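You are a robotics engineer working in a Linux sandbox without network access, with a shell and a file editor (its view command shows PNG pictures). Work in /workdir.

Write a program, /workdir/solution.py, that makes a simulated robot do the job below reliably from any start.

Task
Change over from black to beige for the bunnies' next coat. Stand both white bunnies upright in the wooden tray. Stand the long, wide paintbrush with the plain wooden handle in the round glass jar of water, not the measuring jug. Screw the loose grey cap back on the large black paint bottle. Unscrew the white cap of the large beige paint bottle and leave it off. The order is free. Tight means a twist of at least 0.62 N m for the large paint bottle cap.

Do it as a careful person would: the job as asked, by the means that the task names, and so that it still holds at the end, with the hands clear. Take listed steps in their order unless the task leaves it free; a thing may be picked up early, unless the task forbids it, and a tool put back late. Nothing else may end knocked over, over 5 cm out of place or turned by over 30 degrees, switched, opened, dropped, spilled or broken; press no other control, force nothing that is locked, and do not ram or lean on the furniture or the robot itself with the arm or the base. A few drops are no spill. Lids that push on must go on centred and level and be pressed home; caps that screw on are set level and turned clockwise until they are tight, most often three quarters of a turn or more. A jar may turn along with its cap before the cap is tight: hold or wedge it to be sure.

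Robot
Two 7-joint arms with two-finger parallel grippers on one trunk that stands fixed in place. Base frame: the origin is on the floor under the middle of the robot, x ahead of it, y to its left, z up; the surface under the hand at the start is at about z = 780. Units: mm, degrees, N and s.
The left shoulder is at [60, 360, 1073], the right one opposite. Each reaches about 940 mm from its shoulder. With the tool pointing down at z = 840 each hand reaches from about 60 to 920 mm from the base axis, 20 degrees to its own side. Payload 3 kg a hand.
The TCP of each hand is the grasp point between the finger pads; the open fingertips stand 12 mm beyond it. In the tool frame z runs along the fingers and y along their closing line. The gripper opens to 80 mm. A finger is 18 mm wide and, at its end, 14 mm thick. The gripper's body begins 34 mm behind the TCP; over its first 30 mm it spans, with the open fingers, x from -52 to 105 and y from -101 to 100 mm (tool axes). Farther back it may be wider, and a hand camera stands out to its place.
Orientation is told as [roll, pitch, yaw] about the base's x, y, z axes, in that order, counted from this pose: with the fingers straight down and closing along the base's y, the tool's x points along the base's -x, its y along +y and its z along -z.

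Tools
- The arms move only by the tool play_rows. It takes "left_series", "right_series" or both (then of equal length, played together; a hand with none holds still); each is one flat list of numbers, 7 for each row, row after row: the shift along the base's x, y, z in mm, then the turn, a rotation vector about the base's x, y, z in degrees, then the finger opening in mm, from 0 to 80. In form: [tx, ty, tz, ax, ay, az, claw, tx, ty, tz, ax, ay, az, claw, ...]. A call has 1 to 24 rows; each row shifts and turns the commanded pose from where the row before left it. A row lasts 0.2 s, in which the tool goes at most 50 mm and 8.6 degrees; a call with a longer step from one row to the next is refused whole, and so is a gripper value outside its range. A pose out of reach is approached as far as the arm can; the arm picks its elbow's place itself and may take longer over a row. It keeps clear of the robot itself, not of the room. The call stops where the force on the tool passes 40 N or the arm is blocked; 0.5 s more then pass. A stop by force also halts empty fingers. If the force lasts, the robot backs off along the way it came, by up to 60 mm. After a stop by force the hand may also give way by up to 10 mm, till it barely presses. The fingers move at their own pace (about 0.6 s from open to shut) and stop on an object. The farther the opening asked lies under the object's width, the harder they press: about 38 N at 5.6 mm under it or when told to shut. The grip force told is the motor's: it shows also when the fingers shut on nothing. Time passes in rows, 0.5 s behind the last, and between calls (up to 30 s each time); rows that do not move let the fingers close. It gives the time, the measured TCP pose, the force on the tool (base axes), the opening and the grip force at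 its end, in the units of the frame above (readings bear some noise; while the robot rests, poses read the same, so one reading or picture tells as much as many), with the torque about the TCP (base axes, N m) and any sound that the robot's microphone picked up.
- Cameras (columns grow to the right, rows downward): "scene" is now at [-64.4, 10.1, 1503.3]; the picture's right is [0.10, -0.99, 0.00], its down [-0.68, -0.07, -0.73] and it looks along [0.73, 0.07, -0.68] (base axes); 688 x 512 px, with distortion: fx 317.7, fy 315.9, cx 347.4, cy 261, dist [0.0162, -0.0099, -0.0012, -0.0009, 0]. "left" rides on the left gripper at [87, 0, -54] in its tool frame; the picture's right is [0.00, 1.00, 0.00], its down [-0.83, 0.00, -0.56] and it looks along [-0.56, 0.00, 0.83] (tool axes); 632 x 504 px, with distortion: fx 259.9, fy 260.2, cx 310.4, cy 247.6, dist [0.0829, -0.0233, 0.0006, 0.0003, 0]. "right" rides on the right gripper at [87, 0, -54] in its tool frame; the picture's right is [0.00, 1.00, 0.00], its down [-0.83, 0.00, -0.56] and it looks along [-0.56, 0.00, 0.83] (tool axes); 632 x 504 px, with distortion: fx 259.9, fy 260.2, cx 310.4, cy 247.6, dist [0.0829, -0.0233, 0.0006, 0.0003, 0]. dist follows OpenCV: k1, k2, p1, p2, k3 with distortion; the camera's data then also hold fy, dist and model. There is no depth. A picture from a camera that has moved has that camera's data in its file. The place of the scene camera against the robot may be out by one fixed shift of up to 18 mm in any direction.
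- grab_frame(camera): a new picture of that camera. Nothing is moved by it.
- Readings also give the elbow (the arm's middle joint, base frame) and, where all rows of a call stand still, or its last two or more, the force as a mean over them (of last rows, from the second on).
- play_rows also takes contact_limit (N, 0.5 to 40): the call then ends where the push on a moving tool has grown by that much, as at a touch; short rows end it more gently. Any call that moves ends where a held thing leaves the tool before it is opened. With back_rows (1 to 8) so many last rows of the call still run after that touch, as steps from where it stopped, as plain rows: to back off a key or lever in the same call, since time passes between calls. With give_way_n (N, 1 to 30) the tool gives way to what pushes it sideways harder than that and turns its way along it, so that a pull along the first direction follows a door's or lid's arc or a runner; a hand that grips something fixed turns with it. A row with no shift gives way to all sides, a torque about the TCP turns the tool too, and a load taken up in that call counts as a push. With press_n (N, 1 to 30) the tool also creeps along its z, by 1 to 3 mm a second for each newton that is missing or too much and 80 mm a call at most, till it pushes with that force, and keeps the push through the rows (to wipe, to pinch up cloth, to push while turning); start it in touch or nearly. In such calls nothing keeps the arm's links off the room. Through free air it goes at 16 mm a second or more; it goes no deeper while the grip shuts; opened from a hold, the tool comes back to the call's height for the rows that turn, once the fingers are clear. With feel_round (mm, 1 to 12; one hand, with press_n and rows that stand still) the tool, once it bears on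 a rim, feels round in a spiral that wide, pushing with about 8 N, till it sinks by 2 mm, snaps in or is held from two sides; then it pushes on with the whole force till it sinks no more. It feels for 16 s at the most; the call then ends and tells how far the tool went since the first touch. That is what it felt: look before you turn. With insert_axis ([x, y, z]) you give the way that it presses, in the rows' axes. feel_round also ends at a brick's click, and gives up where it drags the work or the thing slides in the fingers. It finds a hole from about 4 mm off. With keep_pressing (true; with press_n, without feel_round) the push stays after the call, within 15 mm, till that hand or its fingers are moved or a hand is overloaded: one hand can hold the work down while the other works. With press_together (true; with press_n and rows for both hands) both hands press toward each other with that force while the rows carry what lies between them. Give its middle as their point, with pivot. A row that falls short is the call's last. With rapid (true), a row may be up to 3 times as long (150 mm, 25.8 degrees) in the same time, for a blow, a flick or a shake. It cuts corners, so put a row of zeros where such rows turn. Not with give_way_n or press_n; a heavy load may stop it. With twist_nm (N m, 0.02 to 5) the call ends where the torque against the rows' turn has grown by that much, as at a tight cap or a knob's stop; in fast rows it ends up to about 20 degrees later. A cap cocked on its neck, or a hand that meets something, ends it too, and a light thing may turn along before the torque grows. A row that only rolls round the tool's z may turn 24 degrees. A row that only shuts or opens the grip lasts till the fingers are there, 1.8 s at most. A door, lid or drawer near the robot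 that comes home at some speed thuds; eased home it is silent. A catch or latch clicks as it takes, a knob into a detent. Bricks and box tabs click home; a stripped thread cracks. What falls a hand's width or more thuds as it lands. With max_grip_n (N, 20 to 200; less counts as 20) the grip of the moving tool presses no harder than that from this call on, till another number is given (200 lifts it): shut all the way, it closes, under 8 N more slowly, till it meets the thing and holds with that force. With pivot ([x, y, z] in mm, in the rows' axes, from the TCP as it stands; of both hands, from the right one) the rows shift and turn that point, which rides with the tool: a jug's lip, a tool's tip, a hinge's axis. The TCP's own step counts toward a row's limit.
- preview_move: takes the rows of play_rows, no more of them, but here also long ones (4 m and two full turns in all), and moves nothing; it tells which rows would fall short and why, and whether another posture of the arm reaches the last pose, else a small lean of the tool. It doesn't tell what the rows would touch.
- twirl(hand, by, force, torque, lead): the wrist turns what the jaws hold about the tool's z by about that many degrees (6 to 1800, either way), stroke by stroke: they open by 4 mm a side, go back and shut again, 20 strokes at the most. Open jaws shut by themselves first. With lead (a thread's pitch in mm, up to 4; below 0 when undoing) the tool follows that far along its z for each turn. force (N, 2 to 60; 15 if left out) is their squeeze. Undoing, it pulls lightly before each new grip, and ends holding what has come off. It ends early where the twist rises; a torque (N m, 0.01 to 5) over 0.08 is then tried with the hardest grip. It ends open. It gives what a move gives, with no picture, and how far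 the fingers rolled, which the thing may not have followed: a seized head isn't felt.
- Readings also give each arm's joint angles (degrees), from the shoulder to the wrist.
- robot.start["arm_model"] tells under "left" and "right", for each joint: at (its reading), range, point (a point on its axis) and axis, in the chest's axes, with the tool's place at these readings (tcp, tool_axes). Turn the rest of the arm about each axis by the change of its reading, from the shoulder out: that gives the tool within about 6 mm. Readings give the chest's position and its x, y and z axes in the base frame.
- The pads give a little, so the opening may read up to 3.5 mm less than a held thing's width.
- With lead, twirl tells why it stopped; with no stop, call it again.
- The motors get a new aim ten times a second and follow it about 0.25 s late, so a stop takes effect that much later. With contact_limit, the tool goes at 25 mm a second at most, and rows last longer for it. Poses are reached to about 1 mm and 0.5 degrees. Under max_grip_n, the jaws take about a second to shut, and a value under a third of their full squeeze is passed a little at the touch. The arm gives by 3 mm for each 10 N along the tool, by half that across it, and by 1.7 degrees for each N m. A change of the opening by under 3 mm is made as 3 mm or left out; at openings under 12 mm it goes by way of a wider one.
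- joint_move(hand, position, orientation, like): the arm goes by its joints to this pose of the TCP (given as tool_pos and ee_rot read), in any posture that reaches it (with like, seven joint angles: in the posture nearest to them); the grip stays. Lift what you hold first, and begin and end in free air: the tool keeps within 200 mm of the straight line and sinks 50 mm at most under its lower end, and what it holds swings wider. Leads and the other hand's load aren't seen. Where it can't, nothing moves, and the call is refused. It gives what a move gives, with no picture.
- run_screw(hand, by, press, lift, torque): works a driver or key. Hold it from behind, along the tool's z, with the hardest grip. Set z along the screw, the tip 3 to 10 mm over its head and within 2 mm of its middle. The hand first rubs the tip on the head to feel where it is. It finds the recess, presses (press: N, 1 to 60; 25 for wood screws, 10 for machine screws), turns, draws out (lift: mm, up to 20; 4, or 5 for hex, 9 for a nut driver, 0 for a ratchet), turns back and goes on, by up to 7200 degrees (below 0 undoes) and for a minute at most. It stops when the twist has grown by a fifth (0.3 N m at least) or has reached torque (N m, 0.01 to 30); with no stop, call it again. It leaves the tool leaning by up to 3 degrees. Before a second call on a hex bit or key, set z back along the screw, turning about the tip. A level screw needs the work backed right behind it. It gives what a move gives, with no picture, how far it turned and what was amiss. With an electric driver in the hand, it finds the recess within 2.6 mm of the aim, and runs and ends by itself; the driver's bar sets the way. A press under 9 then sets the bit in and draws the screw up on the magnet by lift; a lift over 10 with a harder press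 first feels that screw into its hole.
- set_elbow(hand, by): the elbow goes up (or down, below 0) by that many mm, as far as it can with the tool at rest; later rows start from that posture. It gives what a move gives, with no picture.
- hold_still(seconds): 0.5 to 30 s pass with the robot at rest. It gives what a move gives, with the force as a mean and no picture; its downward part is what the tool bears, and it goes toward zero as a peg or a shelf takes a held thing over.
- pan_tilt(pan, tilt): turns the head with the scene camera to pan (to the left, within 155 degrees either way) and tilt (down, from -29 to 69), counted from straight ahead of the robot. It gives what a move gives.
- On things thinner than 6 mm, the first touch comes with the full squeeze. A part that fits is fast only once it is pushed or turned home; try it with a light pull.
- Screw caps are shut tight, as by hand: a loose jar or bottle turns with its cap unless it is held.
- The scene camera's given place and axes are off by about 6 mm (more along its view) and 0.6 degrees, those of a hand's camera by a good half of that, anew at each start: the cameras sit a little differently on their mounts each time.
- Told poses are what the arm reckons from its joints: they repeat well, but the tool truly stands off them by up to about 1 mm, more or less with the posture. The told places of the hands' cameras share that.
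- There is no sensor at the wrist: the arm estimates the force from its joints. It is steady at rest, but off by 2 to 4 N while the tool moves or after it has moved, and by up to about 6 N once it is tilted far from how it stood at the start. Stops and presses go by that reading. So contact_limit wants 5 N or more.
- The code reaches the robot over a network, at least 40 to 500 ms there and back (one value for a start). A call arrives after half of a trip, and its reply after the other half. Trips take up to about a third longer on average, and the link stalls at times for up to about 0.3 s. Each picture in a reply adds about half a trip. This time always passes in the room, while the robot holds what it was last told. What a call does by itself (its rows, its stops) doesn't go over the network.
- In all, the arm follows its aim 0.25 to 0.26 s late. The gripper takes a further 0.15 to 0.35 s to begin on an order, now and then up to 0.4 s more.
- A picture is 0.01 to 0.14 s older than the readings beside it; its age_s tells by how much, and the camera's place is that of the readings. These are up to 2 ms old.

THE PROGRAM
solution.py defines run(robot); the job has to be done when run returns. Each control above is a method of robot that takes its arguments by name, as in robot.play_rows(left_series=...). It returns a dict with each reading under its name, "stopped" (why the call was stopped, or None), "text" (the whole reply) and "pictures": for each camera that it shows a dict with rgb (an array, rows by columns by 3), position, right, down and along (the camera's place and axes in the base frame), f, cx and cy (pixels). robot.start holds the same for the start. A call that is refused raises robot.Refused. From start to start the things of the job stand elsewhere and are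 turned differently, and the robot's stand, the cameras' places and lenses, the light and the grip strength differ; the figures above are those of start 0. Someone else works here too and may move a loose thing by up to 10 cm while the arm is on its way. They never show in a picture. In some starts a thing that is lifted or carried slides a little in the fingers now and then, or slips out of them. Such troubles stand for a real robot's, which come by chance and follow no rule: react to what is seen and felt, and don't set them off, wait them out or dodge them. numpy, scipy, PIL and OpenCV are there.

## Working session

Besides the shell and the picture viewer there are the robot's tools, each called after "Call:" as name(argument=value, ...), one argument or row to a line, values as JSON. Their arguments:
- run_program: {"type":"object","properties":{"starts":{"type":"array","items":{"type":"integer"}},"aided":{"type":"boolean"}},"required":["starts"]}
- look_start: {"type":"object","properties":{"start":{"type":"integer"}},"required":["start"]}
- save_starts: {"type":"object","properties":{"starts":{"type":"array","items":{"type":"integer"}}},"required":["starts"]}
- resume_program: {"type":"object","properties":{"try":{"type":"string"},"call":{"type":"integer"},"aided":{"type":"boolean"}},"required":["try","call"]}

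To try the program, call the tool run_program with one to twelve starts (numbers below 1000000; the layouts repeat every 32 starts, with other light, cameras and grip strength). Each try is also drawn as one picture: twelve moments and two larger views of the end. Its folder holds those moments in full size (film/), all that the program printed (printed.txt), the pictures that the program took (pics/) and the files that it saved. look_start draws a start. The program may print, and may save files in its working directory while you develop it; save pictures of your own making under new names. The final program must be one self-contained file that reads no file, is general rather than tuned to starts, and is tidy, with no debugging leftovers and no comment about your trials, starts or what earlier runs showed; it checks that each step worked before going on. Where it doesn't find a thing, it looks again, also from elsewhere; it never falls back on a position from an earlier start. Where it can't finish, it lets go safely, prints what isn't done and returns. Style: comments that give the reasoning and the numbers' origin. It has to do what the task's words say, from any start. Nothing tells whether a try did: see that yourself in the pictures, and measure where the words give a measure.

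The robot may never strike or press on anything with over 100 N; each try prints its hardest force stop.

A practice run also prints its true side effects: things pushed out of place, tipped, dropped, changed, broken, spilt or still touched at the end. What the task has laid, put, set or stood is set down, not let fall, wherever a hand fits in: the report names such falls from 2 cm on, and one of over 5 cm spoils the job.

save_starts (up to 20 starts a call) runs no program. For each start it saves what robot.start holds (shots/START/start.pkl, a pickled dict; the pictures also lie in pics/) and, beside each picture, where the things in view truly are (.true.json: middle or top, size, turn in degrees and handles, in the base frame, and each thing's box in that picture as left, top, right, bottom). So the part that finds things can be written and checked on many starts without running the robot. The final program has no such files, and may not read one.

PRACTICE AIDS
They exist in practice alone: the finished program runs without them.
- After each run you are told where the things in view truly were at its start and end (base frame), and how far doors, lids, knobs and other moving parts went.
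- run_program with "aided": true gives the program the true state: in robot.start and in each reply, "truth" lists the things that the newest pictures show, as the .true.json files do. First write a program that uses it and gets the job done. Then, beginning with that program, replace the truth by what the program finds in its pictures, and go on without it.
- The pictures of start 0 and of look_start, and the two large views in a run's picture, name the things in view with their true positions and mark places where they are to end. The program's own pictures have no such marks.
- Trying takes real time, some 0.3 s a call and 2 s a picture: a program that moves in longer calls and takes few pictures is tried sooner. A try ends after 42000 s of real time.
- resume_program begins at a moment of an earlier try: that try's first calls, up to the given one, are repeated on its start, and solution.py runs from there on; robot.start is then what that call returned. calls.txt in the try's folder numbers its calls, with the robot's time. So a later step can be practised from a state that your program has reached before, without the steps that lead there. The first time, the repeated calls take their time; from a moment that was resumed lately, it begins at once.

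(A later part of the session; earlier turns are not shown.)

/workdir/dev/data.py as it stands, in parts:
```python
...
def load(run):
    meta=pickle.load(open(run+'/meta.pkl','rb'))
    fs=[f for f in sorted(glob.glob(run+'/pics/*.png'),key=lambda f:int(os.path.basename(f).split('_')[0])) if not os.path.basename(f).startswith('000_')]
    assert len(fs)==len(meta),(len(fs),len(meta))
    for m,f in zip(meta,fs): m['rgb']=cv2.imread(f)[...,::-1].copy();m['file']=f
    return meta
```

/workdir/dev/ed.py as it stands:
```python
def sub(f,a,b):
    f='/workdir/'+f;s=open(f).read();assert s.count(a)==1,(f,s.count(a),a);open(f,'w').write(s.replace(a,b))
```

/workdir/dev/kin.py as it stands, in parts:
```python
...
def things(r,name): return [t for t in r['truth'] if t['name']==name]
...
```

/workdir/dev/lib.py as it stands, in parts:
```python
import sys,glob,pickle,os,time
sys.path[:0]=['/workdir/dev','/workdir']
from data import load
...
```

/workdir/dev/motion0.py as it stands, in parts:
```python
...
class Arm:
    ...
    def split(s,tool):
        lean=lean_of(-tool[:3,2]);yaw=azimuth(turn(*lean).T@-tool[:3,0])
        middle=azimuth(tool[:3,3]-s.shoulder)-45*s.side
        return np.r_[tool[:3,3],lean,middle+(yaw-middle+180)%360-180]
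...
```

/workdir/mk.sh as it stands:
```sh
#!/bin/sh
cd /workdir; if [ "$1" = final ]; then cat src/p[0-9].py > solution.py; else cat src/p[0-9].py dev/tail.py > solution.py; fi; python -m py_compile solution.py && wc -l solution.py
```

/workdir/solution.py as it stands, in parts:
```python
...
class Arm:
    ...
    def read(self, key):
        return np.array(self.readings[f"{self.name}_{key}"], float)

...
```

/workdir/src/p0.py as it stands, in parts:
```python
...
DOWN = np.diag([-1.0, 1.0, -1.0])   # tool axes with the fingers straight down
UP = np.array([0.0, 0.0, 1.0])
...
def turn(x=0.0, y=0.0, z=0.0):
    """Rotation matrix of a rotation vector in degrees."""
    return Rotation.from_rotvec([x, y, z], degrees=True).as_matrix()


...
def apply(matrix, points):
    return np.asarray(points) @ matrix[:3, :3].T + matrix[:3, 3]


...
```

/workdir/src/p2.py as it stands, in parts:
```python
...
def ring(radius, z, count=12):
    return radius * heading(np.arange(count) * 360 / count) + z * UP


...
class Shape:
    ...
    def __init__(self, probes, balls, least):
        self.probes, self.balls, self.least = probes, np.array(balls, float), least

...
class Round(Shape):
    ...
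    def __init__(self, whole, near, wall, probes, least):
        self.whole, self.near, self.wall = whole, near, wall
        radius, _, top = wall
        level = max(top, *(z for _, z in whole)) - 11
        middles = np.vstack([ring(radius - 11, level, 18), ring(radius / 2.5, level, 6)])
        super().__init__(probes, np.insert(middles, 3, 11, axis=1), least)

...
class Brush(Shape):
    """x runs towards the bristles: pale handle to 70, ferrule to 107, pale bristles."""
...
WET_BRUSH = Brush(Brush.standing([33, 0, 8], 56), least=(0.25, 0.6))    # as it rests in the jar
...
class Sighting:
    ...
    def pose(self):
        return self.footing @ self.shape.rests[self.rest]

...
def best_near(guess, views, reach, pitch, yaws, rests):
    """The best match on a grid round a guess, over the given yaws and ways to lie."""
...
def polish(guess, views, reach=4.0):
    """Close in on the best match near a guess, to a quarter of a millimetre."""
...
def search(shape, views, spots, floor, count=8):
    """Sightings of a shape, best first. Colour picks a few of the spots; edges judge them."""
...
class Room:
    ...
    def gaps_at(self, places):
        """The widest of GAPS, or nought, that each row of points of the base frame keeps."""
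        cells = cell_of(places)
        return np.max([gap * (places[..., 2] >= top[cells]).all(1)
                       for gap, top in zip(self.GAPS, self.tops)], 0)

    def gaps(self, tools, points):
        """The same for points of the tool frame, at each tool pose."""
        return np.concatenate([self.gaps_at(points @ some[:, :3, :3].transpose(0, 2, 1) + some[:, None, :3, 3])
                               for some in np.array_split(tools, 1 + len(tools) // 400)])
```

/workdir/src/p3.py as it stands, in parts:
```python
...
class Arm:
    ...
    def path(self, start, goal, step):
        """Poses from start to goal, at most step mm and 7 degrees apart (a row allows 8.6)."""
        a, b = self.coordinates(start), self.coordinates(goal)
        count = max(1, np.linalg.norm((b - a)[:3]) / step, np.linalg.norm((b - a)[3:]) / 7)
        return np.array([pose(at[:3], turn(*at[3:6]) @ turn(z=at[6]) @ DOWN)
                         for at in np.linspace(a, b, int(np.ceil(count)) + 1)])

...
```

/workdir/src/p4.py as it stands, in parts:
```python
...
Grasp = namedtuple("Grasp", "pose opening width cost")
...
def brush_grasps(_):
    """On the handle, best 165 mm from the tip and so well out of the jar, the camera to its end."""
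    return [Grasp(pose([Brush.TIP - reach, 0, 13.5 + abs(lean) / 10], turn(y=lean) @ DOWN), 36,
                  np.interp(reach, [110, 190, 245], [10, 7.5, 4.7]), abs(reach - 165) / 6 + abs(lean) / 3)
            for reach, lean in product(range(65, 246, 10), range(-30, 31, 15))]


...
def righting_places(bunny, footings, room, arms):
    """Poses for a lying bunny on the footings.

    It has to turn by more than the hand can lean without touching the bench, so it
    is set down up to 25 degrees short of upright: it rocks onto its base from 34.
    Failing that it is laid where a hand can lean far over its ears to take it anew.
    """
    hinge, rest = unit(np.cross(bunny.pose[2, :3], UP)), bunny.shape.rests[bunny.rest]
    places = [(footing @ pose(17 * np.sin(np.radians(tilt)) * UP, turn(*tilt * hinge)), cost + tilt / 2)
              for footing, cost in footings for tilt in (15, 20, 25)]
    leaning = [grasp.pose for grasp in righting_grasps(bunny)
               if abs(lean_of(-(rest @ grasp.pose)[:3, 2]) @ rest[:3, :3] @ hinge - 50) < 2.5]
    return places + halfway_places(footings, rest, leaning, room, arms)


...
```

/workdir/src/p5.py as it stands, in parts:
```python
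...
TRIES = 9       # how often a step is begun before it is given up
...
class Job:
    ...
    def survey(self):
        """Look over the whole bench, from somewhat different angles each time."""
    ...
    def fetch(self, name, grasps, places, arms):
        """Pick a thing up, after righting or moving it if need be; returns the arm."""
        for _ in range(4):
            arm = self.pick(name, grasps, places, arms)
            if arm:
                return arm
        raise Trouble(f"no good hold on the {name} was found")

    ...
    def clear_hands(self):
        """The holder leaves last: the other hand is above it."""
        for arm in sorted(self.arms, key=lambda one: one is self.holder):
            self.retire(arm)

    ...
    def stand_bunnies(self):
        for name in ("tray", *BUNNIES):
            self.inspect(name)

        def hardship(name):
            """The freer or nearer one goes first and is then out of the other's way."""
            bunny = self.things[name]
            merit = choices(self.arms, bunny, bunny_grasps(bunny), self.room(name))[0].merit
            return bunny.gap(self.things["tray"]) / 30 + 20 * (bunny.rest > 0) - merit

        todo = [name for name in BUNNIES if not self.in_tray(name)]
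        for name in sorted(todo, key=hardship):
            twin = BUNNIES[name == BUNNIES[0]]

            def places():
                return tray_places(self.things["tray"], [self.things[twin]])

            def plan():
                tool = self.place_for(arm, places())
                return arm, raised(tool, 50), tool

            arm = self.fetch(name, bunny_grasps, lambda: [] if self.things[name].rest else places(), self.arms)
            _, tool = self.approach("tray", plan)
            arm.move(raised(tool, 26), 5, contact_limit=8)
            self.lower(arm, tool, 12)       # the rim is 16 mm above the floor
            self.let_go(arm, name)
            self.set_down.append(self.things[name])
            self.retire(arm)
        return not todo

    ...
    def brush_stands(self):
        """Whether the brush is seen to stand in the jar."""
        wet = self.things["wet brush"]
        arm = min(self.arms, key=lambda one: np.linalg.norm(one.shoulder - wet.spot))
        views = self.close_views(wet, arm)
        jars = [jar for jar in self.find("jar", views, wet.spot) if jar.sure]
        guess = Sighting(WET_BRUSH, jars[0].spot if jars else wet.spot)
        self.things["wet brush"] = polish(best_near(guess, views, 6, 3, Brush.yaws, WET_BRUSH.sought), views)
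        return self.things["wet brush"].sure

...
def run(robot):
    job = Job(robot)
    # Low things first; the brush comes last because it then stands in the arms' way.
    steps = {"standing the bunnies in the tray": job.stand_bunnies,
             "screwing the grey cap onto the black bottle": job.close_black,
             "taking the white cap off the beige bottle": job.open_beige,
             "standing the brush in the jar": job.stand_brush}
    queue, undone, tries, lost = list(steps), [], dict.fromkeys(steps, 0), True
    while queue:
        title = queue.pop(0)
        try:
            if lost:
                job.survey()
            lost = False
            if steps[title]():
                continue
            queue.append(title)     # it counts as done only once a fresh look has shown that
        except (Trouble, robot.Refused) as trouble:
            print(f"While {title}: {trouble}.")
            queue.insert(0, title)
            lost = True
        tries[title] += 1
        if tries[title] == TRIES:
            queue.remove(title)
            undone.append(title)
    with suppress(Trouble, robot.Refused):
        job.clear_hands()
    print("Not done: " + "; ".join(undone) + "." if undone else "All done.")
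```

```bash
cd /workdir && cat src/p1.py && sed -n 1,340p src/p2.py
```

```text
# ------------------------------------------------------------------- pictures

# A hand camera's nominal pose in the tool frame (columns: right, down, along).
MOUNT = pose([87, 0, -54], np.array([[0, -0.827, -0.562], [1, 0, 0], [0, -0.562, 0.827]]))

# Sharp edges of the dark pad at +y with the fingers open, in the tool frame, as
# measured in hand pictures. Each runs with the dark side to its right.
PAD_EDGES = [((9, 40.5, 9.3), (9, 48, 9.3)), ((9, 49, 8), (9, 49, -4.5)),
             ((6, 48.4, -5), (-8, 48.4, -5)), ((-9, 47.5, -4.8), (-9, 41.5, -4.8)),
             ((-9, 40.6, -3.5), (-9, 40.3, -0.5)), ((-8, 39.9, 9.8), (-4, 39.8, 10.2))]


# Tints (see View.tints) of the materials, and how far light and shade move them.
TINTS = {
    "plaster": ((-0.20, 0.015, -0.050), (0.30, 0.022, 0.022)),
    "grey": ((-0.22, -0.070, 0.050), (0.25, 0.028, 0.024)),
    "white": ((-0.10, 0.000, -0.010), (0.25, 0.030, 0.030)),
    "shade": ((-0.50, 0.000, -0.010), (0.20, 0.030, 0.030)),
    "water": ((-0.30, -0.050, 0.015), (0.25, 0.022, 0.035)),
    "pine": ((-0.15, 0.070, -0.170), (0.30, 0.040, 0.060)),
    "bamboo": ((-0.50, 0.165, -0.330), (0.40, 0.060, 0.130)),
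    "beige": ((-0.80, 0.200, -0.360), (0.45, 0.080, 0.170)),
    "brown": ((-2.30, 0.420, -0.900), (0.70, 0.200, 0.400)),
    "teal": ((-1.20, -0.800, -0.080), (0.50, 0.350, 0.120)),
    "navy": ((-1.80, -0.400, 0.230), (0.60, 0.250, 0.130)),
    "black": ((-2.90, 0.000, 0.000), (0.80, 0.400, 0.400)),
}


def sample(image, pixels):
    """Bilinear look-up of an image at an array (rows, columns, 2) of pixel places."""
    return np.concatenate([cv2.remap(image, pixels[i:i + 30000], None, cv2.INTER_LINEAR)
                           for i in range(0, len(pixels), 30000)])      # remap's size limit


class View:
    """A hand camera's picture, freed of lens distortion, and the pose it was taken from."""

    def __init__(self, picture, tool, opening, mount, screens):
        self.lens = np.array([[picture["f"], 0, picture["cx"]],
                              [0, picture.get("fy", picture["f"]), picture["cy"]], [0, 0, 1]])
        self.size = picture["rgb"].shape[1::-1]
        maps = cv2.initUndistortRectifyMap(self.lens, np.array(picture.get("dist", [0.0] * 5)),
                                           None, self.lens, self.size, cv2.CV_32FC1)
        self.rgb = cv2.remap(np.ascontiguousarray(picture["rgb"]), *maps, cv2.INTER_CUBIC)
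        self.inside = cv2.remap(np.ones(self.size[::-1], np.uint8), *maps, cv2.INTER_NEAREST)
        self.tool, self.opening, self.mount, self.screens = tool, opening, mount, screens
        self.maps = {}

    @property
    def eye(self):
        return apply(self.tool, self.mount[:3, 3])

    def pixels(self, points, shifts=np.zeros((1, 3))):
        """Pixel places (shift, point, 2) of points of the base frame, moved by each shift."""
        matrix = self.lens @ (self.tool @ self.mount)[:3, :3].T
        rays = (((points - self.eye) @ matrix.T).astype(np.float32)
                + (shifts @ matrix.T).astype(np.float32)[:, None])
        return np.clip(rays[..., :2] / np.maximum(rays[..., 2:], 1e-3), -9999, 9999)

    @cached_property
    def clear(self):
        """1 where the picture shows the room, 0 where the hand or one of the screens hides it."""
        mask, gap = self.inside.copy(), self.opening / 2
        parts = [grid([-19, 19], [-60, 60], [-33, -50]), grid([12, 19], [-104, 104], [-33, -36])]
        for side in (1, -1):
            tip = grid([-9, 9], side * np.array([gap, gap + 14]), [-6, 10])
            root = grid([-11, 11], side * np.array([gap + 4, gap + 27]), [-34])
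            parts += [tip, np.vstack([tip[::2], root])]
        for corners in [apply(self.tool, part) for part in parts] + self.screens:
            cv2.fillConvexPoly(mask, cv2.convexHull(self.pixels(corners)[0].astype(np.int32)), 0)
        return cv2.erode(mask, np.ones((9, 9), np.uint8)).astype(np.float32)

    @cached_property
    def tints(self):
        """Log brightness, redness and blueness, all nought for the bare bench."""
        logs = np.log(cv2.GaussianBlur(self.rgb + np.float32(8), (0, 0), 1.0))
        mixing, ceiling = np.float32([[1 / 3, 1, 0], [1 / 3, -1, -1], [1 / 3, 0, 1]]), np.log(258)

        def bench_tint(shown):
            """The bench is the bulk of what is light and nearly grey, whatever the colour cast."""
            pale = np.vstack([shown[np.abs(shown[:, 0] - shown[:, 2]) < 0.3], [ceiling] * 3]) @ mixing
            return np.median(pale[pale[:, 0] >= np.percentile(pale[:, 0], 40)], 0)

        # An overexposed channel does not count for the cast, and is taken to be the brightest.
        shown = logs[::4, ::4][self.clear[::4, ::4] > 0]
        _, red, blue = bench_tint(shown[shown.max(1) < ceiling])
        even = logs - np.float32(np.array([red, 0, blue]) - (red + blue) / 3 + bench_tint(shown)[0])
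        return np.where(logs < ceiling, even, even.max(2, keepdims=True)) @ mixing

    def like(self, material):
        """How much each pixel looks like the material, and self.clear, both from 0 to 255."""
        if material not in self.maps:
            middle, spread = np.float32(TINTS[material])
            match = np.exp(-0.5 * (((self.tints - middle) / spread) ** 2).sum(2))
            self.maps[material] = np.uint8(255.5 * np.dstack([match * self.clear, self.clear]))
        return self.maps[material]

    @cached_property
    def bare(self):
        """1 in the wide, smooth, bench-coloured parts of the picture."""
        light, red, blue = cv2.GaussianBlur(self.tints, (0, 0), 1.2).transpose(2, 0, 1)
        slope = np.hypot(cv2.Sobel(light, -1, 1, 0), cv2.Sobel(light, -1, 0, 1)) / 8
        plain = (light > -0.7) & (np.hypot(red, blue) < 0.035) & (slope < 0.018) & (self.clear > 0)
        _, labels, stats, _ = cv2.connectedComponentsWithStats(np.uint8(plain), connectivity=4)
        return np.uint8(plain & (stats[labels, cv2.CC_STAT_AREA] > 15000))

    def edges(self, hue):
        """Edge strength times (cos, sin) of twice the edge normal's angle, and self.clear.

        Twice the angle makes light-to-dark and dark-to-light alike. Strength is
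        taken against the surroundings, so that the faint rim of a white thing
        counts nearly as much as print on a label. Steps from yellow to blue, which
        shadows do not make, count hue times over.
        """
        if hue not in self.maps:
            logs = np.log(self.rgb + np.float32(40))
            image = np.dstack([cv2.GaussianBlur(logs, (0, 0), 0.9),
                               cv2.GaussianBlur(logs @ np.float32([0.5, 0.5, -1]) * hue, (0, 0), 1.5)])
            dx, dy = (cv2.Sobel(image, -1, *order) for order in ((1, 0), (0, 1)))
            cos, sin = (dx * dx - dy * dy).sum(2), (2 * dx * dy).sum(2)
            strength = np.sqrt(np.hypot(cos, sin)) + 1e-6
            grain = np.median(strength[self.clear > 0])
            weight = self.clear / strength / (cv2.GaussianBlur(strength, (0, 0), 3) + 2.5 * grain)
            self.maps[hue] = np.dstack([cos * weight, sin * weight, self.clear])
        return self.maps[hue]


def calibrate_mount(views):
    """Find where a hand camera really sits from where it shows the open finger pads."""
    steps = np.linspace(0, 1, 6)[:, None]
    points = np.vstack([np.array(a) + steps * np.subtract(b, a) for a, b in PAD_EDGES])
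    ahead = points + np.repeat([unit(np.subtract(b, a)) for a, b in PAD_EDGES], len(steps), 0)
    both = np.vstack([points, points * [1, -1, 1], ahead, ahead * [1, -1, 1]])
    count = 2 * len(points)
    # The median over several pictures blurs the background away and keeps the pads.
    grey = np.median([view.rgb.mean(2) for view in views], 0).astype(np.float32)
    lens = views[0].lens

    def mount_of(change):
        return pose(MOUNT[:3, 3] + change[:3], turn(*change[3:]) @ MOUNT[:3, :3])

    def cost(change, image):
        rays = apply(np.linalg.inv(mount_of(change)), both) @ lens.T
        at = rays[:, :2] / rays[:, 2:]
        normal = unit(at[count:] - at[:count])[:, ::-1] * [1, -1]
        normal[count // 2:] *= -1
        light, dark = ndimage.map_coordinates(
            image, np.moveaxis([at[:count] + normal, at[:count] - normal], 2, 0)[::-1], order=1)
        # The mounts scatter by some 2.5 mm and 0.35 degrees.
        prior = np.sum((change / np.repeat([2.5, 0.35], 3)) ** 2)
        return -np.mean(np.tanh((light - dark) / 60)) + 0.0005 * prior

    steps = np.arange(-8, 8.1, 1.6)
    coarse = cv2.GaussianBlur(grey, (0, 0), 2.5)
    change = min((np.r_[shift, 0, 0, 0] for shift in grid(steps, steps, steps)),
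                 key=lambda c: cost(c, coarse))
    for image in (coarse, cv2.GaussianBlur(grey, (0, 0), 1.0)):
        change = minimize(cost, change, (image,), "BFGS", options={"eps": 0.01}).x
    return mount_of(change)


# --------------------------------------------------------------------- shapes
# Sizes were measured in rectified close views. A shape's origin is under its middle.

def ring(radius, z, count=12):
    return radius * heading(np.arange(count) * 360 / count) + z * UP


def strokes(corners, pitch=4.0):
    """Points along a polyline, and the step from each to the next."""
    points, steps = [], []
    for a, b in zip(np.array(corners, float), np.array(corners[1:], float)):
        count = int(np.ceil(np.linalg.norm(b - a) / pitch))
        points.append(a + (np.arange(count)[:, None] + 0.5) / count * (b - a))
        steps.append(np.tile((b - a) / count, (count, 1)))
    return np.vstack(points), np.vstack(steps)


class Shape:
    """What a kind of thing looks like and how much room it takes.

    probes: (material, points, bulge, weight). The material shows (or, with a weight
        below nought, does not show) that far from the points towards the camera.
    balls: rows of x, y, z, radius that together fill the thing's top side.
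    """
    rests = [np.eye(4)]     # the ways it can lie on the bench
    sought = [0]            # those of them that the probes are meant for
    yaws = [0]              # the turns about the vertical that look different
    spins = [0]             # turns about its own z that make no difference to a grasp
    pitch = 5               # grid pitch of the search by colour
    turned_probes = False   # whether the search by colour has to try the yaws too
    reach = 14              # how far from a spot of the right colour the outline may lie
    hue = 0                 # see View.edges
    play = 3.5              # how far two sightings of it may differ if it has not moved

    def __init__(self, probes, balls, least):
        self.probes, self.balls, self.least = probes, np.array(balls, float), least

    def outline(self, eye):
        """Points on the edges that show from the eye, and a step along the edge at each."""
        raise NotImplementedError


class Round(Shape):
    """A thing with a vertical axis: whole rings, rings whose near half shows, and a wall."""
    reach = 32      # there are no yaws to try, so a wide search is cheap

    def __init__(self, whole, near, wall, probes, least):
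        self.whole, self.near, self.wall = whole, near, wall
        radius, _, top = wall
        level = max(top, *(z for _, z in whole)) - 11
        middles = np.vstack([ring(radius - 11, level, 18), ring(radius / 2.5, level, 6)])
        super().__init__(probes, np.insert(middles, 3, 11, axis=1), least)

    def rings(self, eye):
        return self.whole, self.near

    def outline(self, eye):
        whole, near = self.rings(eye)
        lines = [strokes(r * heading(np.linspace(0, 360, 37)) + z * UP, 99) for r, z in whole]
        radius, foot, top = self.wall
        reach = np.linalg.norm(eye[:2])
        if reach > radius + 5:
            half = np.degrees(np.arccos(radius / reach))
            rim = heading(azimuth(eye) + np.linspace(-half, half, 15))
            lines += [strokes(r * rim + z * UP, 99) for r, z in near]
            lines += [strokes([radius * u + foot * UP, radius * u + top * UP]) for u in rim[[0, -1]]]
        return [np.vstack(part) for part in zip(*lines)]


class Cap(Round):
    """A loose cap as it looks upright (rest 0), on its side (1) or upside down (2)."""

    def __init__(self, outside, inside, rest):
        top = ring(7, 51, 6) if rest else ring(13, 24, 8)
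        if rest == 2:
            probes = [(inside, ring(11, 24, 6), 0, 0.4), (inside, ring(32, 24), 0, -1),
                      (outside, ring(23, 24), 0, 0.7 if outside == "grey" else 0.15)]
        elif outside == "grey":
            probes = [(outside, top, 0, 1), (outside, ring(42, 24), 0, -0.7)]
        else:       # white differs from the bench only by the shade at its foot, so edges count more
            probes = [(outside, top, 0, 0.3), ("shade", ring(27 - 10 * rest, 0), 0, 0.3)]
        super().__init__([(24.5, 22)], [(26.5, 0)], (26, 2, 21), probes,
                         least=(0.4, 0.55) if outside == "grey" else (0.25, 0.66))
        self.rests, self.sought = [self.tipped(angle) for angle in (0, 90, 180)], [rest]
        if rest == 1:
            self.yaws, self.reach = np.arange(0, 360, 12), 20
        else:
            self.spins = range(0, 360, 4)   # between the jar and a bottle few of these are free

    @staticmethod
    def tipped(angle):
        """Its pose on the bench when it is tipped by an angle."""
        height = np.abs(heading(angle)) @ [12, 26, 0]
        return pose(height * UP, turn(y=angle)) @ pose(-12 * UP)

    def rings(self, eye):
        if eye[2] < 0:
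            return self.near + [(20, 0)], self.whole
        return (self.whole, self.near) if eye[2] > 24 else ([], self.whole + self.near)


class Tray(Shape):
    FLOOR = 5
    yaws, pitch, turned_probes = np.arange(0, 180, 6), 10, True
    play = 10       # its rim is rounded and so has no sharp outline

    def __init__(self):
        self.rim = self.frame(145, 70, 20, 6)
        super().__init__(
            [("bamboo", self.frame(130, 55, 10, 40)[0], 0, 1),
             ("bamboo", self.frame(158, 83, 15, 40)[0], 0, -1)],
            [(*point, 6) for point in self.frame(145, 70, 16, 5)[0]]
            + [(x, 0, self.FLOOR - 70, 70) for x in range(-80, 81, 20)], least=(0.35, 0.5))

    @staticmethod
    def frame(x, y, z, pitch):
        return strokes([(x, y, z), (-x, y, z), (-x, -y, z), (x, -y, z), (x, y, z)], pitch)

    def outline(self, eye):
        return self.rim


class Brush(Shape):
    """x runs towards the bristles: pale handle to 70, ferrule to 107, pale bristles."""
    TIP, AXIS = 130, 5.5
    yaws, pitch, turned_probes = np.arange(0, 360, 3), 4, True
    play = 12       # along its length there is little to go by

    def __init__(self, rest=None, least=(0.6, 0.45)):
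        if rest is not None:
            self.rests, self.sought = [np.eye(4), rest], [1]
        self.line, self.steps = strokes([(-128, 0, 3), (self.TIP, 0, 7)], 5)
        self.radii = np.interp(self.line[:, 0], [-128, -60, 20, 100, 130], [2.5, 4.8, 6.5, 6.5, 7])
        probes = [("pine", grid([-110, -90, -45, -25, -5, 15, 55], [0], [self.AXIS]), 0.75),
                  ("pine", grid([114, 123], [0], [self.AXIS]), 0.25),
                  ("pine", grid([-145, 82, 97, 145], [0], [self.AXIS]), -0.8),
                  ("white", grid([-70, 0, 70], [-20, 20], [0]), 0.4),
                  ("pine", grid([-70, 0, 70], [-20, 20], [0]), -0.7)]
        super().__init__([(material, apply(self.rests[-1], at), 0, weight) for material, at, weight in probes],
                         np.c_[self.line, self.radii], least)

    @classmethod
    def standing(cls, tip, slope):
        """Its pose with the tip at a place and the handle rising at that slope."""
        return pose(tip, turn(y=slope)) @ pose([-cls.TIP, 0, -cls.AXIS])

    def outline(self, eye):
        aside = unit(np.cross(self.steps, eye - self.line)) * self.radii[:, None]
        lines = [(self.line + aside, self.steps), (self.line - aside, self.steps)]
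        lines += [strokes([(x, -7, 8), (x, 7, 8)], 3) for x in (71, 107, self.TIP)]
        return [np.vstack(part) for part in zip(*lines)]


class Bunny(Shape):
    """A bunny as ellipsoids; x runs from its nose to its tail."""
    PARTS = np.array([  # middle, half axes, rotation vector
        [5.8, 0, 11.2, 20.4, 17.3, 17.2, 0, -10, 0],        # body
        [-12.7, 0, 31.3, 14.9, 13.6, 11.6, 0, -20, 0],      # head
        [-1.1, -3.5, 47.3, 6.4, 3.7, 12.7, -3, 1, 4],       # upright ear
        [3.2, 4.1, 41.8, 6, 3.9, 10, -10, 31, -15],         # bent ear
        [7.6, 0.3, 45.2, 5.9, 8.9, 3.8, -11, 28, 26],
        [-9.4, 12.2, 4.9, 10.1, 4.8, 5.6, 0, -8, -5],       # feet
        [-9.4, -12.2, 4.9, 10.1, 4.8, 5.6, 0, -8, 5],
        [24.4, 0, 14.8, 4.9, 5.6, 4.8, 0, 0, 0]])           # tail
    # The directions that point down where that model lies stably: on its base, on
    # either side and on its face. Propped on something, it can lie any way round.
    DOWNS = [(0, 0, -1), (0.1, 0.97, 0.21), (0.1, -0.96, 0.26), (-0.95, 0, -0.31)]
    yaws, reach = np.arange(0, 360, 15), 20
    hue = 10        # plaster is as light as the bench, but a little yellower

    def __init__(self, propped=False):
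        self.middles = self.PARTS[:, :3]
        self.forms = np.array([turn(*part[6:]) * part[3:6] for part in self.PARTS])
        self.inverses = np.linalg.inv(self.forms)
        self.rests = [np.eye(4)]
        for down in directions(200) if propped else unit(self.DOWNS[1:]):
            axes = turn(*lean_of(-down)).T
            depth = np.max(self.middles @ down + np.linalg.norm(down @ self.forms, axis=1))
            self.rests.append(pose([*-(axes @ [0, 0, 25])[:2], depth], axes))
        self.sought = range(len(self.rests))
        super().__init__(
            [("plaster", ring(7, 20, 5), 0, 1), ("plaster", ring(52, 10), 0, -1),
             ("teal", grid([0], [0], range(40, 80, 5)), 18, -2)],     # the band on a white bottle
            np.c_[self.middles, self.PARTS[:, 3:6].max(1)], least=(0.15, 0.42))

    @cached_property
    def skin(self):
        """Points all over its parts, cut off flat at the base, and the normals there."""
        ways = directions(400)
        points = np.vstack(self.middles[:, None] + ways @ self.forms.transpose(0, 2, 1))
        normals = np.where(points[:, 2:] < 0, -UP, unit(np.vstack(ways @ self.inverses)))
        return np.maximum(points, [-np.inf, -np.inf, 0]), normals

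    def outline(self, eye):
        # In the space where an ellipsoid is the unit ball its outline is a great circle.
        sight = unit(np.einsum("kij,kj->ki", self.inverses, eye - self.middles))
        a = unit(np.cross(sight, [0.3, 0.5, 0.1]))
        b = np.cross(sight, a)
        part = np.repeat(np.arange(len(a)), np.round(self.PARTS[:, 3:6].sum(1) * 0.7).astype(int))
        pitch = 2 * np.pi / np.bincount(part)[part, None]
        angle = np.cumsum(pitch, 0)
        cos, sin, forms = np.cos(angle), np.sin(angle), self.forms[part]
        points = self.middles[part] + np.einsum("nij,nj->ni", forms, cos * a[part] + sin * b[part])
        steps = pitch * np.einsum("nij,nj->ni", forms, cos * b[part] - sin * a[part])
        local = np.einsum("kij,nkj->nki", self.inverses, points[:, None] - self.middles)
        nearest = local + np.maximum(0, -(local * sight).sum(2))[..., None] * sight
        shows = (np.linalg.norm(nearest, axis=2).min(1) > 0.999) & (points[:, 2] > 0)
        return points[shows], steps[shows]


def bottle_shape(paint, cap=None):
    """A large bottle: the paint's colour on the label, a teal band above it, a mouth or a cap."""
    other, mouth = ("beige", "black") if paint == "black" else ("black", "brown")
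    label = grid([0], [0], [40, 60, 80])
    probes = [(paint, label, 25, 0.4), (other, label, 25, -0.4), (paint, ring(50, 50), 0, -0.5),
              ("teal", grid([0], [0], [104, 114]), 25, 0.4),
              (cap or mouth, ring(9, 150 if cap else 143, 6), 0, 0.4)]
    return Round(whole=[(24, 150)] if cap else [(17.5, 143)], near=[(25.5, 99), (25.5, 119)],
                 wall=(25.5, 10, 147 if cap else 122), probes=probes, least=(0.25, 0.6))


BUNNY, TRAY, BRUSH = Bunny(), Tray(), Brush()
WET_BRUSH = Brush(Brush.standing([33, 0, 8], 56), least=(0.25, 0.6))    # as it rests in the jar
PROPPED_BUNNY = Bunny(propped=True)
# Either end of the brush may lie on something, or all of it across the cups or the jar.
PROPPED_BRUSHES = [Brush(pose(abs(rise) * UP, turn(y=np.degrees(np.arcsin(rise / Brush.TIP)))))
                   for rise in range(-96, 97, 6) if rise] + [Brush(pose(top * UP)) for top in (36, 95)]
GREY_CAPS = [Cap("grey", "black", rest) for rest in range(3)]
WHITE_CAPS = [Cap("white", "brown", rest) for rest in range(3)]
BLACK_OPEN, BLACK_CAPPED = bottle_shape("black"), bottle_shape("black", "grey")
BEIGE_OPEN, BEIGE_CAPPED = bottle_shape("beige"), bottle_shape("beige", "white")
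# The jar shows both sides of its lip, the water's edge and its foot.
JAR = Round(whole=[(38, 96), (34, 93), (37.5, 44)], near=[(40.5, 4)], wall=(40.5, 10, 80),
            probes=[("water", ring(18, 44, 8), 0, 1), ("water", ring(60, 44), 0, -0.7)],
            least=(0.15, 0.6))
# The banding wheel is only in the way, but its plate is too pale to show up as clutter.
WHEEL = Round(whole=[(75, 45)], near=[(75, 36)], wall=(75, 36, 45),
              probes=[("white", ring(40, 45), 0, 0.3), ("navy", [4 * UP], 55, 1), ("shade", [0 * UP], 72, 0.3)],
              least=(0.3, 0.55))


# ------------------------------------------------------------- finding things

def colour_scores(probes, views, place, shifts):
    """How well the colours fit a shape at the place, moved by each of the shifts."""
    score = np.zeros(len(shifts))
    for material, points, bulge, weight in probes:
        sums = np.zeros((len(shifts), 2))
        for view in views:
            towards = unit((view.eye - place[:3, 3] - shifts) * [1, 1, 0]) * bulge
            pixels = view.pixels(apply(place, points), shifts + towards)
            sums += sample(view.like(material), pixels).mean(1) / 255
        score += weight * sums[:, 0] / np.maximum(sums[:, 1], 0.6)
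    return score


def edge_scores(shape, views, place, shifts):
    """Mean strength of the edges that run along a shape's outline, for each shift."""
    total, seen, most = np.zeros(len(shifts)), np.zeros(len(shifts)), 1e-9
    for view in views:
        points, steps = shape.outline(apply(np.linalg.inv(place), view.eye))
        at, ahead = view.pixels(apply(place, np.vstack([points, points + steps / 4]))).reshape(2, -1, 2)
        shows = sample(view.clear, at[None])[0]
        if shows.mean() < 0.3:
            continue
        dx, dy = (ahead - at).T
        length = np.hypot(dx, dy) + 1e-6
        field = sample(view.edges(shape.hue), view.pixels(apply(place, points), shifts))
        total -= field[..., 0] @ ((dx * dx - dy * dy) / length) + field[..., 1] @ (2 * dx * dy / length)
        seen += field[..., 2] @ length
        most = max(most, 0.7 * length[shows > 0].mean() * len(length))
    return total / np.maximum(seen, most)


class Sighting:
    """A shape at a place: its spot on the bench, its yaw and the way that it lies."""

    def __init__(self, shape, spot, yaw=0.0, rest=0, colour=0.0, edges=0.0):
        self.shape, self.spot, self.yaw, self.rest = shape, np.array(spot, float), yaw, rest
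        self.colour, self.edges = colour, edges

    @property
    def footing(self):
        return pose(self.spot, turn(z=self.yaw))

    @property
    def pose(self):
        return self.footing @ self.shape.rests[self.rest]

    @property
    def balls(self):
        return np.c_[apply(self.pose, self.shape.balls[:, :3]), self.shape.balls[:, 3]]

    @property
    def top(self):
        return self.balls[:, 2:].sum(1).max()

    @property
    def score(self):
        return self.colour + self.edges

    @property
    def sure(self):
        return self.colour > self.shape.least[0] and self.edges > self.shape.least[1]

    def gap(self, other):
        return np.linalg.norm((self.spot - other.spot)[:2])


def best_near(guess, views, reach, pitch, yaws, rests):
    """The best match on a grid round a guess, over the given yaws and ways to lie."""
    steps = np.arange(-reach, reach + pitch / 2, pitch)
    shifts, shape, best, colours = grid(steps, steps, [0]), guess.shape, None, None
    for yaw, rest in product(yaws, rests):
        trial = Sighting(shape, guess.spot, yaw, rest)
        if colours is None or shape.turned_probes:
            colours = colour_scores(shape.probes, views, trial.footing, shifts)
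        edges = edge_scores(shape, views, trial.pose, shifts)
        # Colour tells roughly where the thing is; the edges tell exactly.
        merit = edges + colours * (1 if shape.turned_probes else 0.3)
        i = merit.argmax()
        if best is None or merit[i] > best[0]:
            best = merit[i], Sighting(shape, guess.spot + shifts[i], yaw, rest, colours[i], edges[i])
    return best[1]


def polish(guess, views, reach=4.0):
    """Close in on the best match near a guess, to a quarter of a millimetre."""
    yaws = guess.shape.yaws
    swing = (yaws[1] - yaws[0]) / 3 if len(yaws) > 1 else 0
    for reach, pitch in ((reach, 1), (1.5, 0.5), (0.5, 0.25)):
        turns = sorted({guess.yaw + swing * pitch * k for k in range(-2, 3)})
        guess = best_near(guess, views, reach, pitch, turns, [guess.rest])
    return guess


def search(shape, views, spots, floor, count=8):
    """Sightings of a shape, best first. Colour picks a few of the spots; edges judge them."""
    spots = np.c_[spots, floor(spots)]
    if shape.turned_probes:
```

```bash
cd /workdir && ./mk.sh final && awk 'length>105{print FILENAME":"FNR": "length}' src/p*.py; python3 -m pyflakes solution.py 2>&1 | head; python3 - <<'EOF'
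import ast,re,collections
s=open('/workdir/solution.py').read();t=ast.parse(s)
defs=set()
for n in ast.walk(t):
    if isinstance(n,(ast.FunctionDef,ast.ClassDef)): defs.add(n.name)
    if isinstance(n,ast.Name) and isinstance(n.ctx,ast.Store): defs.add(n.id)
    if isinstance(n,ast.Attribute) and isinstance(n.ctx,ast.Store): defs.add(n.attr)
    if isinstance(n,ast.alias): defs.add((n.asname or n.name))
    if isinstance(n,ast.arg): defs.add(n.arg)
used={n.id for n in ast.walk(t) if isinstance(n,ast.Name) and isinstance(n.ctx,ast.Load)}|{n.attr for n in ast.walk(t) if isinstance(n,ast.Attribute) and isinstance(n.ctx,ast.Load)}
print('unused:',sorted(defs-used))
for f in ast.walk(t):
    if isinstance(f,ast.FunctionDef):
        st={n.id for n in ast.walk(f) if isinstance(n,ast.Name) and isinstance(n.ctx,ast.Store)}|{a.arg for a in f.args.args}
        ld={n.id for n in ast.walk(f) if isinstance(n,ast.Name) and isinstance(n.ctx,ast.Load)}
        if st-ld-{'_','self'}: print(f.name,st-ld-{'_','self'})
EOF
```

```text
1801 solution.py
src/p2.py:139: 111
src/p2.py:238: 112
src/p2.py:445: 111
src/p4.py:95: 106
src/p4.py:161: 107
src/p5.py:66: 106
src/p5.py:373: 111
src/p5.py:520: 109
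src/p5.py:550: 106
python3.13: No module named pyflakes
unused: ['_', 'run']
outline {'eye'}
rings {'eye'}
outline {'eye'}
```

```bash
cd /workdir && python3 - <<'EOF'
import glob,re,numpy as np
out=[]
for f in sorted(glob.glob('runs/0[2-4]*/log.txt')):
    B=[];F=[]
    for l in open(f):
        m=re.search(r'TRUE large paint bottle (-?\d+) (-?\d+) (\d+) yaw (\S+)',l)
        if m:
            x,y,z,a=map(float,m.groups())
            for b in B:
                if np.hypot(b[-1][0]-x,b[-1][1]-y)<25: b.append((x,y,a));break
            else: B.append([(x,y,a)])
        m=re.search(r'grip \w+ \S+ F (\S+)',l)
        if m: F.append(float(m.group(1)))
    d=[round((b[-1][2]-b[0][2]+180)%360-180) for b in B]
    if F: out.append((f.split('/')[1],d,round(np.median(F))))
print(len(out))
for o in out:
    if o[1] and max(map(abs,o[1]))>=12: print(o)
print(np.percentile([o[2] for o in out],[0,5,25,50,75,100]))
EOF
awk '$1>1330 && $1<1500' runs/041_start305/log.txt | grep "twist\|TRUE large" | grep -v "twist -6 " | cut -c1-100 | tail -42
```

```text
117
[32. 33. 39. 42. 44. 47.]
1330.8       TRUE large paint bottle cap 676 -148 922 yaw -75.0 tilt 1
1343.4       TRUE large paint bottle cap 676 -148 922 yaw -148.0 tilt 0
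1343.4   twist -72 -72.3 T -0.09 other 0.11 F -0.5 -0.2 3.1 z 922.9
1357.7       TRUE large paint bottle cap 677 -148 921 yaw 141.0 tilt 0
1357.7   twist -72 -71.9 T 0.06 other 0.16 F -0.5 -0.6 4.9 z 923.4
1372.0       TRUE large paint bottle cap 676 -148 920 yaw 69.0 tilt 0
1372.0   twist -72 -72.1 T -0.09 other 0.13 F -0.1 -0.6 5.1 z 922.4
1386.2       TRUE large paint bottle cap 676 -148 920 yaw -3.0 tilt 0
1386.2   twist -72 -72.0 T 0.02 other 0.23 F -1.1 -2.0 3.9 z 923.1
1399.9       TRUE large paint bottle cap 676 -148 919 yaw -61.0 tilt 0
1399.9   twist -72 -58.1 T -0.38 other 0.53 F 0.0 -1.2 2.3 z 923.5
1408.8   twist -1.5 -0.8 T 0.24 other -0.19 F -6.0 -0.9 9.1 z 924.1
1409.8   twist -1.5 -0.7 T 0.53 other -0.48 F -4.7 0.0 9.6 z 924.2
1410.7   twist -1.5 -1.6 T 0.74 other -0.56 F -5.3 -1.4 8.9 z 924.1
1411.7   twist -1.5 -1.1 T 0.77 other -0.63 F -4.9 -1.3 8.6 z 924.1
1412.7   twist -1.5 -1.5 T 0.71 other -0.69 F -3.7 -0.2 10.0 z 924.1
1413.6   twist -1.5 -1.5 T 0.66 other -0.68 F -5.4 -0.8 9.7 z 924.1
1414.6   twist -1.5 -1.2 T 0.73 other -0.79 F -5.1 -0.5 10.1 z 924.1
1415.5   twist -1.5 -1.8 T 0.69 other -0.65 F -5.9 -0.6 8.4 z 924.1
1416.4   twist -1.5 -1.5 T 0.57 other -0.6 F -4.6 0.8 9.3 z 924.1
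1417.4   twist -1.5 -1.7 T 0.42 other -0.6 F -2.9 2.0 8.9 z 924.1
1418.3   twist -1.5 -1.2 T 0.62 other -0.77 F -4.5 2.3 7.6 z 924.1
1419.4   twist -1.5 -1.6 T 0.57 other -0.67 F -5.8 1.5 8.9 z 924.1
1420.3   twist -1.5 -1.8 T 0.45 other -0.47 F -4.1 1.6 8.9 z 924.1
1421.2   twist -1.5 -2.0 T 0.3 other -0.14 F -3.2 1.8 8.4 z 924.0
1422.2   twist -1.5 -1.7 T 0.27 other -0.01 F -2.5 1.9 7.0 z 924.0
1423.1   twist -1.5 -1.3 T 0.46 other -0.12 F -6.3 1.4 8.7 z 924.1
1433.3   twist -72 -4.8 T -0.13 other 0.4 F -1.5 -1.0 2.1 z 924.4
1440.9   twist -1.5 -0.8 T 0.09 other 0.11 F -1.8 -0.8 8.2 z 923.6
1441.8   twist -1.5 -0.9 T 0.61 other -0.21 F -3.0 -1.9 9.5 z 923.6
1442.8   twist -1.5 -1.0 T 0.84 other -0.53 F -3.0 -1.0 9.1 z 923.6
```

```bash
cd /workdir && cat > dev/turned.py <<'EOF'
import glob,re,pickle,sys,numpy as np
out=[]
for f in sorted(glob.glob(sys.argv[1]+'/meta.pkl')):
    B=[]
    try: M=pickle.load(open(f,'rb'))
    except Exception: continue
    for m in M:
        for t in m.get('truth') or []:
            if t['name']=='large paint bottle' and 'centre' in t:
                x,y,_=t['centre']
                for b in B:
                    if np.hypot(b[-1][0]-x,b[-1][1]-y)<25: b.append((x,y,t['yaw']));break
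                else: B.append([(x,y,t['yaw'])])
    L=open(f.replace('meta.pkl','log.txt')).read()
    F=[float(x) for x in re.findall(r'grip \w+ \S+ F (\S+)',L)]
    n=len(re.findall('twist -1.5',L))
    if F and n: out.append((f.split('/')[1],[round((b[-1][2]-b[0][2]+180)%360-180) for b in B],round(np.median(F)),n))
print(len(out))
for o in out:
    if o[1] and max(map(abs,o[1]))>=10 or o[2]<=35: print(o)
EOF
python3 dev/turned.py 'runs/0[2-4]*'
```

```text
77
('024_start93', [0, 10], 44, 6)
('027_start131', [-2, 1], 33, 7)
('031_start168', [-3, 0], 35, 10)
('031_start174', [1, 10], 40, 11)
('031_start192', [0, 8], 33, 7)
('031_start200', [-11, 0], 39, 15)
('036_start171', [-12, 3], 42, 11)
('036_start172', [-17, 2], 47, 19)
('041_start302', [0, 9], 33, 7)
('041_start304', [-10, -1], 39, 13)
('041_start305', [-21, -1], 36, 19)
('041_start307', [-1, 6], 33, 13)
('043_start311', [0, 3], 33, 7)
```

```bash
cd /workdir && cat > dev/tight.py <<'EOF'
import glob,re,sys,numpy as np
out=[]
for f in sorted(glob.glob(sys.argv[1]+'/log.txt')):
    R=[tuple(map(float,m)) for m in re.findall(r'twist (\S+) (\S+) T (\S+) other (\S+)',open(f).read())]
    idle=np.array([r[2:] for r in R if r[0]==-6]);st=np.array([r[2:] for r in R if r[0]==-1.5])
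    if len(st):
        d=(st-np.median(idle,0))*[1,-1];out.append((f.split('/')[1],*d.max(0).round(2),d.mean(1).max().round(2),len(st)))
a=np.array([o[1:4] for o in out]);print(len(a));print(np.percentile(a,[0,5,25,50,75,100],axis=0).round(2))
for o in sorted(out,key=lambda o:o[3])[:6]: print(*o)
EOF
python3 dev/tight.py 'runs/0[3-4]*'; python3 - <<'EOF'
import pickle
M=pickle.load(open('/workdir/runs/043_start315/meta.pkl','rb'))
seen=set()
for m in M:
    for t in m['truth']:
        if t['name']=='large paint bottle cap':
            s=str({k:t[k] for k in t if k!='box'})
            if s not in seen: seen.add(s);print(s)
EOF
```

```text
38
[[0.9  0.68 0.83]
 [0.91 0.75 0.84]
 [0.92 0.82 0.88]
 [0.94 0.9  0.92]
 [0.98 0.99 0.96]
 [1.04 1.08 1.03]]
041_start172 0.94 0.72 0.83 7
043_start301 0.9 0.76 0.83 5
031_start200 0.92 0.77 0.84 15
043_start306 0.91 0.78 0.84 6
043_start310 0.93 0.76 0.84 9
036_start261 1.02 0.68 0.85 7
{'name': 'large paint bottle cap', 'centre': [570.0, -200.0, 792.0], 'size': [51.0, 51.0, 24.0], 'yaw': -90.0, 'tilt': 0, 'foot_top_z': [780.0, 804.0]}
{'name': 'large paint bottle cap', 'centre': [539.0, -38.0, 919.0], 'size': [51.0, 51.0, 24.0], 'yaw': -98.0, 'tilt': 0, 'foot_top_z': [907.0, 931.0]}
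{'name': 'large paint bottle cap', 'centre': [727.0, -97.0, 919.0], 'size': [51.0, 51.0, 24.0], 'yaw': -7.0, 'tilt': 0, 'foot_top_z': [907.0, 931.0]}
{'name': 'large paint bottle cap', 'centre': [576.0, 101.0, 792.0], 'size': [51.0, 51.0, 24.0], 'yaw': 15.0, 'tilt': 0, 'foot_top_z': [780.0, 804.0]}
```

```bash
cd /workdir && cat > /tmp/e.py <<'EOF'
import sys;sys.path.insert(0,'/workdir/dev')
from ed import sub
sub('src/p5.py','''    queue, undone, tries, lost = list(steps), [], dict.fromkeys(steps, 0), True
    while queue:
        title = queue.pop(0)
        try:
            if lost:
                job.survey()
            lost = False
            if steps[title]():
                continue
            queue.append(title)     # it counts as done only once a fresh look has shown that
        except (Trouble, robot.Refused) as trouble:
            print(f"While {title}: {trouble}.")
            queue.insert(0, title)
            lost = True
        tries[title] += 1
        if tries[title] == TRIES:
            queue.remove(title)
            undone.append(title)
    with suppress(Trouble, robot.Refused):
        job.clear_hands()
''','''    queue, tries, lost = list(steps), dict.fromkeys(steps, 0), True
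    while queue:
        title = queue[0]
        try:
            if lost:
                job.survey()
            lost = False
            if steps[title]():      # a step is left only once a fresh look shows it done
                queue.pop(0)
                continue
        except (Trouble, robot.Refused) as trouble:
            print(f"While {title}: {trouble}.")
            lost = True
        tries[title] += 1
        # This work may have upset earlier work, so that is looked at once more in the end.
        queue = [step for step in dict.fromkeys([*queue, *steps]) if tries[step] < TRIES]
    with suppress(Trouble, robot.Refused):
        job.clear_hands()
    undone = [step for step in steps if tries[step] == TRIES]
''')
sub('src/p2.py','''        super().__init__([(material, apply(self.rests[-1], at), 0, weight) for material, at, weight in probes],
                         np.c_[self.line, self.radii], least)''','''        probes = [(material, apply(self.rests[-1], at), 0, weight) for material, at, weight in probes]
        super().__init__(probes, np.c_[self.line, self.radii], least)''')
sub('src/p2.py','''              probes=[("white", ring(40, 45), 0, 0.3), ("navy", [4 * UP], 55, 1), ("shade", [0 * UP], 72, 0.3)],
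              least=(0.3, 0.55))''','''              probes=[("white", ring(40, 45), 0, 0.3), ("navy", [4 * UP], 55, 1),
                      ("shade", [0 * UP], 72, 0.3)], least=(0.3, 0.55))''')
sub('src/p2.py','''        return np.concatenate([self.gaps_at(points @ some[:, :3, :3].transpose(0, 2, 1) + some[:, None, :3, 3])
                               for some in np.array_split(tools, 1 + len(tools) // 400)])''','''        batches = np.array_split(tools[:, :3].transpose(0, 2, 1), 1 + len(tools) // 400)
        return np.concatenate([self.gaps_at(points @ some[:, :3] + some[:, 3:]) for some in batches])''')
sub('src/p4.py','''    return [Grasp(pose([Brush.TIP - reach, 0, 13.5 + abs(lean) / 10], turn(y=lean) @ DOWN), 36,
                  np.interp(reach, [110, 190, 245], [10, 7.5, 4.7]), abs(reach - 165) / 6 + abs(lean) / 3)
''','''    return [Grasp(pose([Brush.TIP - reach, 0, 13.5 + abs(lean) / 10], turn(y=lean) @ DOWN),
                  opening=36, width=np.interp(reach, [110, 190, 245], [10, 7.5, 4.7]),
                  cost=abs(reach - 165) / 6 + abs(lean) / 3)
''')
sub('src/p4.py','''    places = [(footing @ pose(17 * np.sin(np.radians(tilt)) * UP, turn(*tilt * hinge)), cost + tilt / 2)
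              for footing, cost in footings for tilt in (15, 20, 25)]''','''    tilted = {tilt: pose(17 * np.sin(np.radians(tilt)) * UP, turn(*tilt * hinge)) for tilt in (15, 20, 25)}
    places = [(footing @ tilted[tilt], cost + tilt / 2) for footing, cost in footings for tilt in tilted]''') if 0 else None
sub('src/p5.py','''            arm = self.fetch(name, bunny_grasps, lambda: [] if self.things[name].rest else places(), self.arms)''','''            arm = self.fetch(name, bunny_grasps, places, self.arms)''')
sub('src/p5.py','''        self.things["wet brush"] = polish(best_near(guess, views, 6, 3, Brush.yaws, WET_BRUSH.sought), views)
''','''        guess = best_near(guess, views, 6, 3, Brush.yaws, WET_BRUSH.sought)
        self.things["wet brush"] = polish(guess, views)
''')
EOF
python3 /tmp/e.py && awk 'length>105{print FILENAME":"FNR": "$0}' src/p*.py; cat dev/inject_cap.py
```

```text
src/p4.py:162:     return [(place, cost + 30 - max(merit, -60)) for place, (_, cost), merit in zip(lying, footings, best)]
src/p5.py:66:                 arm.move(pose([x, y * arm.side, z], turn(z=(yaw + swing) * arm.side) @ turn(y=10) @ DOWN))
src/p5.py:551:                 self.things["wet brush"] = Sighting(WET_BRUSH, self.things["jar"].spot, azimuth(along), 1)

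_MAXT,_MAXS=8,2500
_real=_run
def _run(robot):
    if not any(t['name']=='rinse jar' and round(t['centre'][0]) in (279,400,566) for t in robot.start['truth']): return _real(robot)
    job=Job(robot);job.survey()
    def tip(name,angle):
        th=job.things[name];room=job.room(name)
        up=Sighting(KINDS[name][0],th.spot)
        places=[(f@Cap.tipped(a),c) for f,c in spare_places(up,job.bench,room,job.arms) for a in([90] if angle==90 else [165,155])]
        b=best_transfer(choices(job.arms,th,[Grasp(np.linalg.inv(Cap.tipped(90))@pose([-5,0,29],turn(y=l)@f),72,51,0) for f in FACINGS for l in(-54,-48,-42,-36)] if th.rest else [Grasp(pose([0,0,16+abs(l)/15],turn(y=l)@f),72,51,0) for f in FACINGS for l in(-54,-48,48,54)],room),places,room);arm=b.arm
        if arm is None: return _log('NO TIP',name,angle)
        arm.grip(72);job.travel(arm,b.tool@BACK);arm.move(b.tool,5,contact_limit=8);w=arm.grip(0);job.things.pop(name)
        arm.load=Load(th.shape,b.tool@np.linalg.inv(b.grasp.pose),arm.pose,w,72);arm.move(raised(arm.pose,25),6)
        tool=job.place_for(arm,places);job.travel(arm,raised(tool,32));job.lower(arm,tool,30);job.let_go(arm,name)
        t=job.things[name];job.things[name]=Sighting(KINDS[name][t.rest],t.spot,t.yaw,t.rest)
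    def look(name):
        t=job.things[name];arm=min(job.arms,key=lambda a:np.linalg.norm(a.shoulder-t.spot))
        f=job.find(name,job.close_views(t,arm),t.spot);_log('LOOK',name,t.rest,*map(_s,f[:3]))
        job.survey()
        job.things[name]=f[0] if f and f[0].rest==t.rest and f[0].gap(t)<40 else t
    job.open_beige();job.cap_fell=job.things['beige bottle'].spot
    for name in('white cap','grey cap'):
        try:
            job.leads.setdefault(name,[])
            if name=='white cap': look(name)
            tip(name,90);look(name);tip(name,180);look(name)
            job.upright_cap(name)
        except Trouble as e:
            print(name,e);job.survey()
    job.clear_hands()
```

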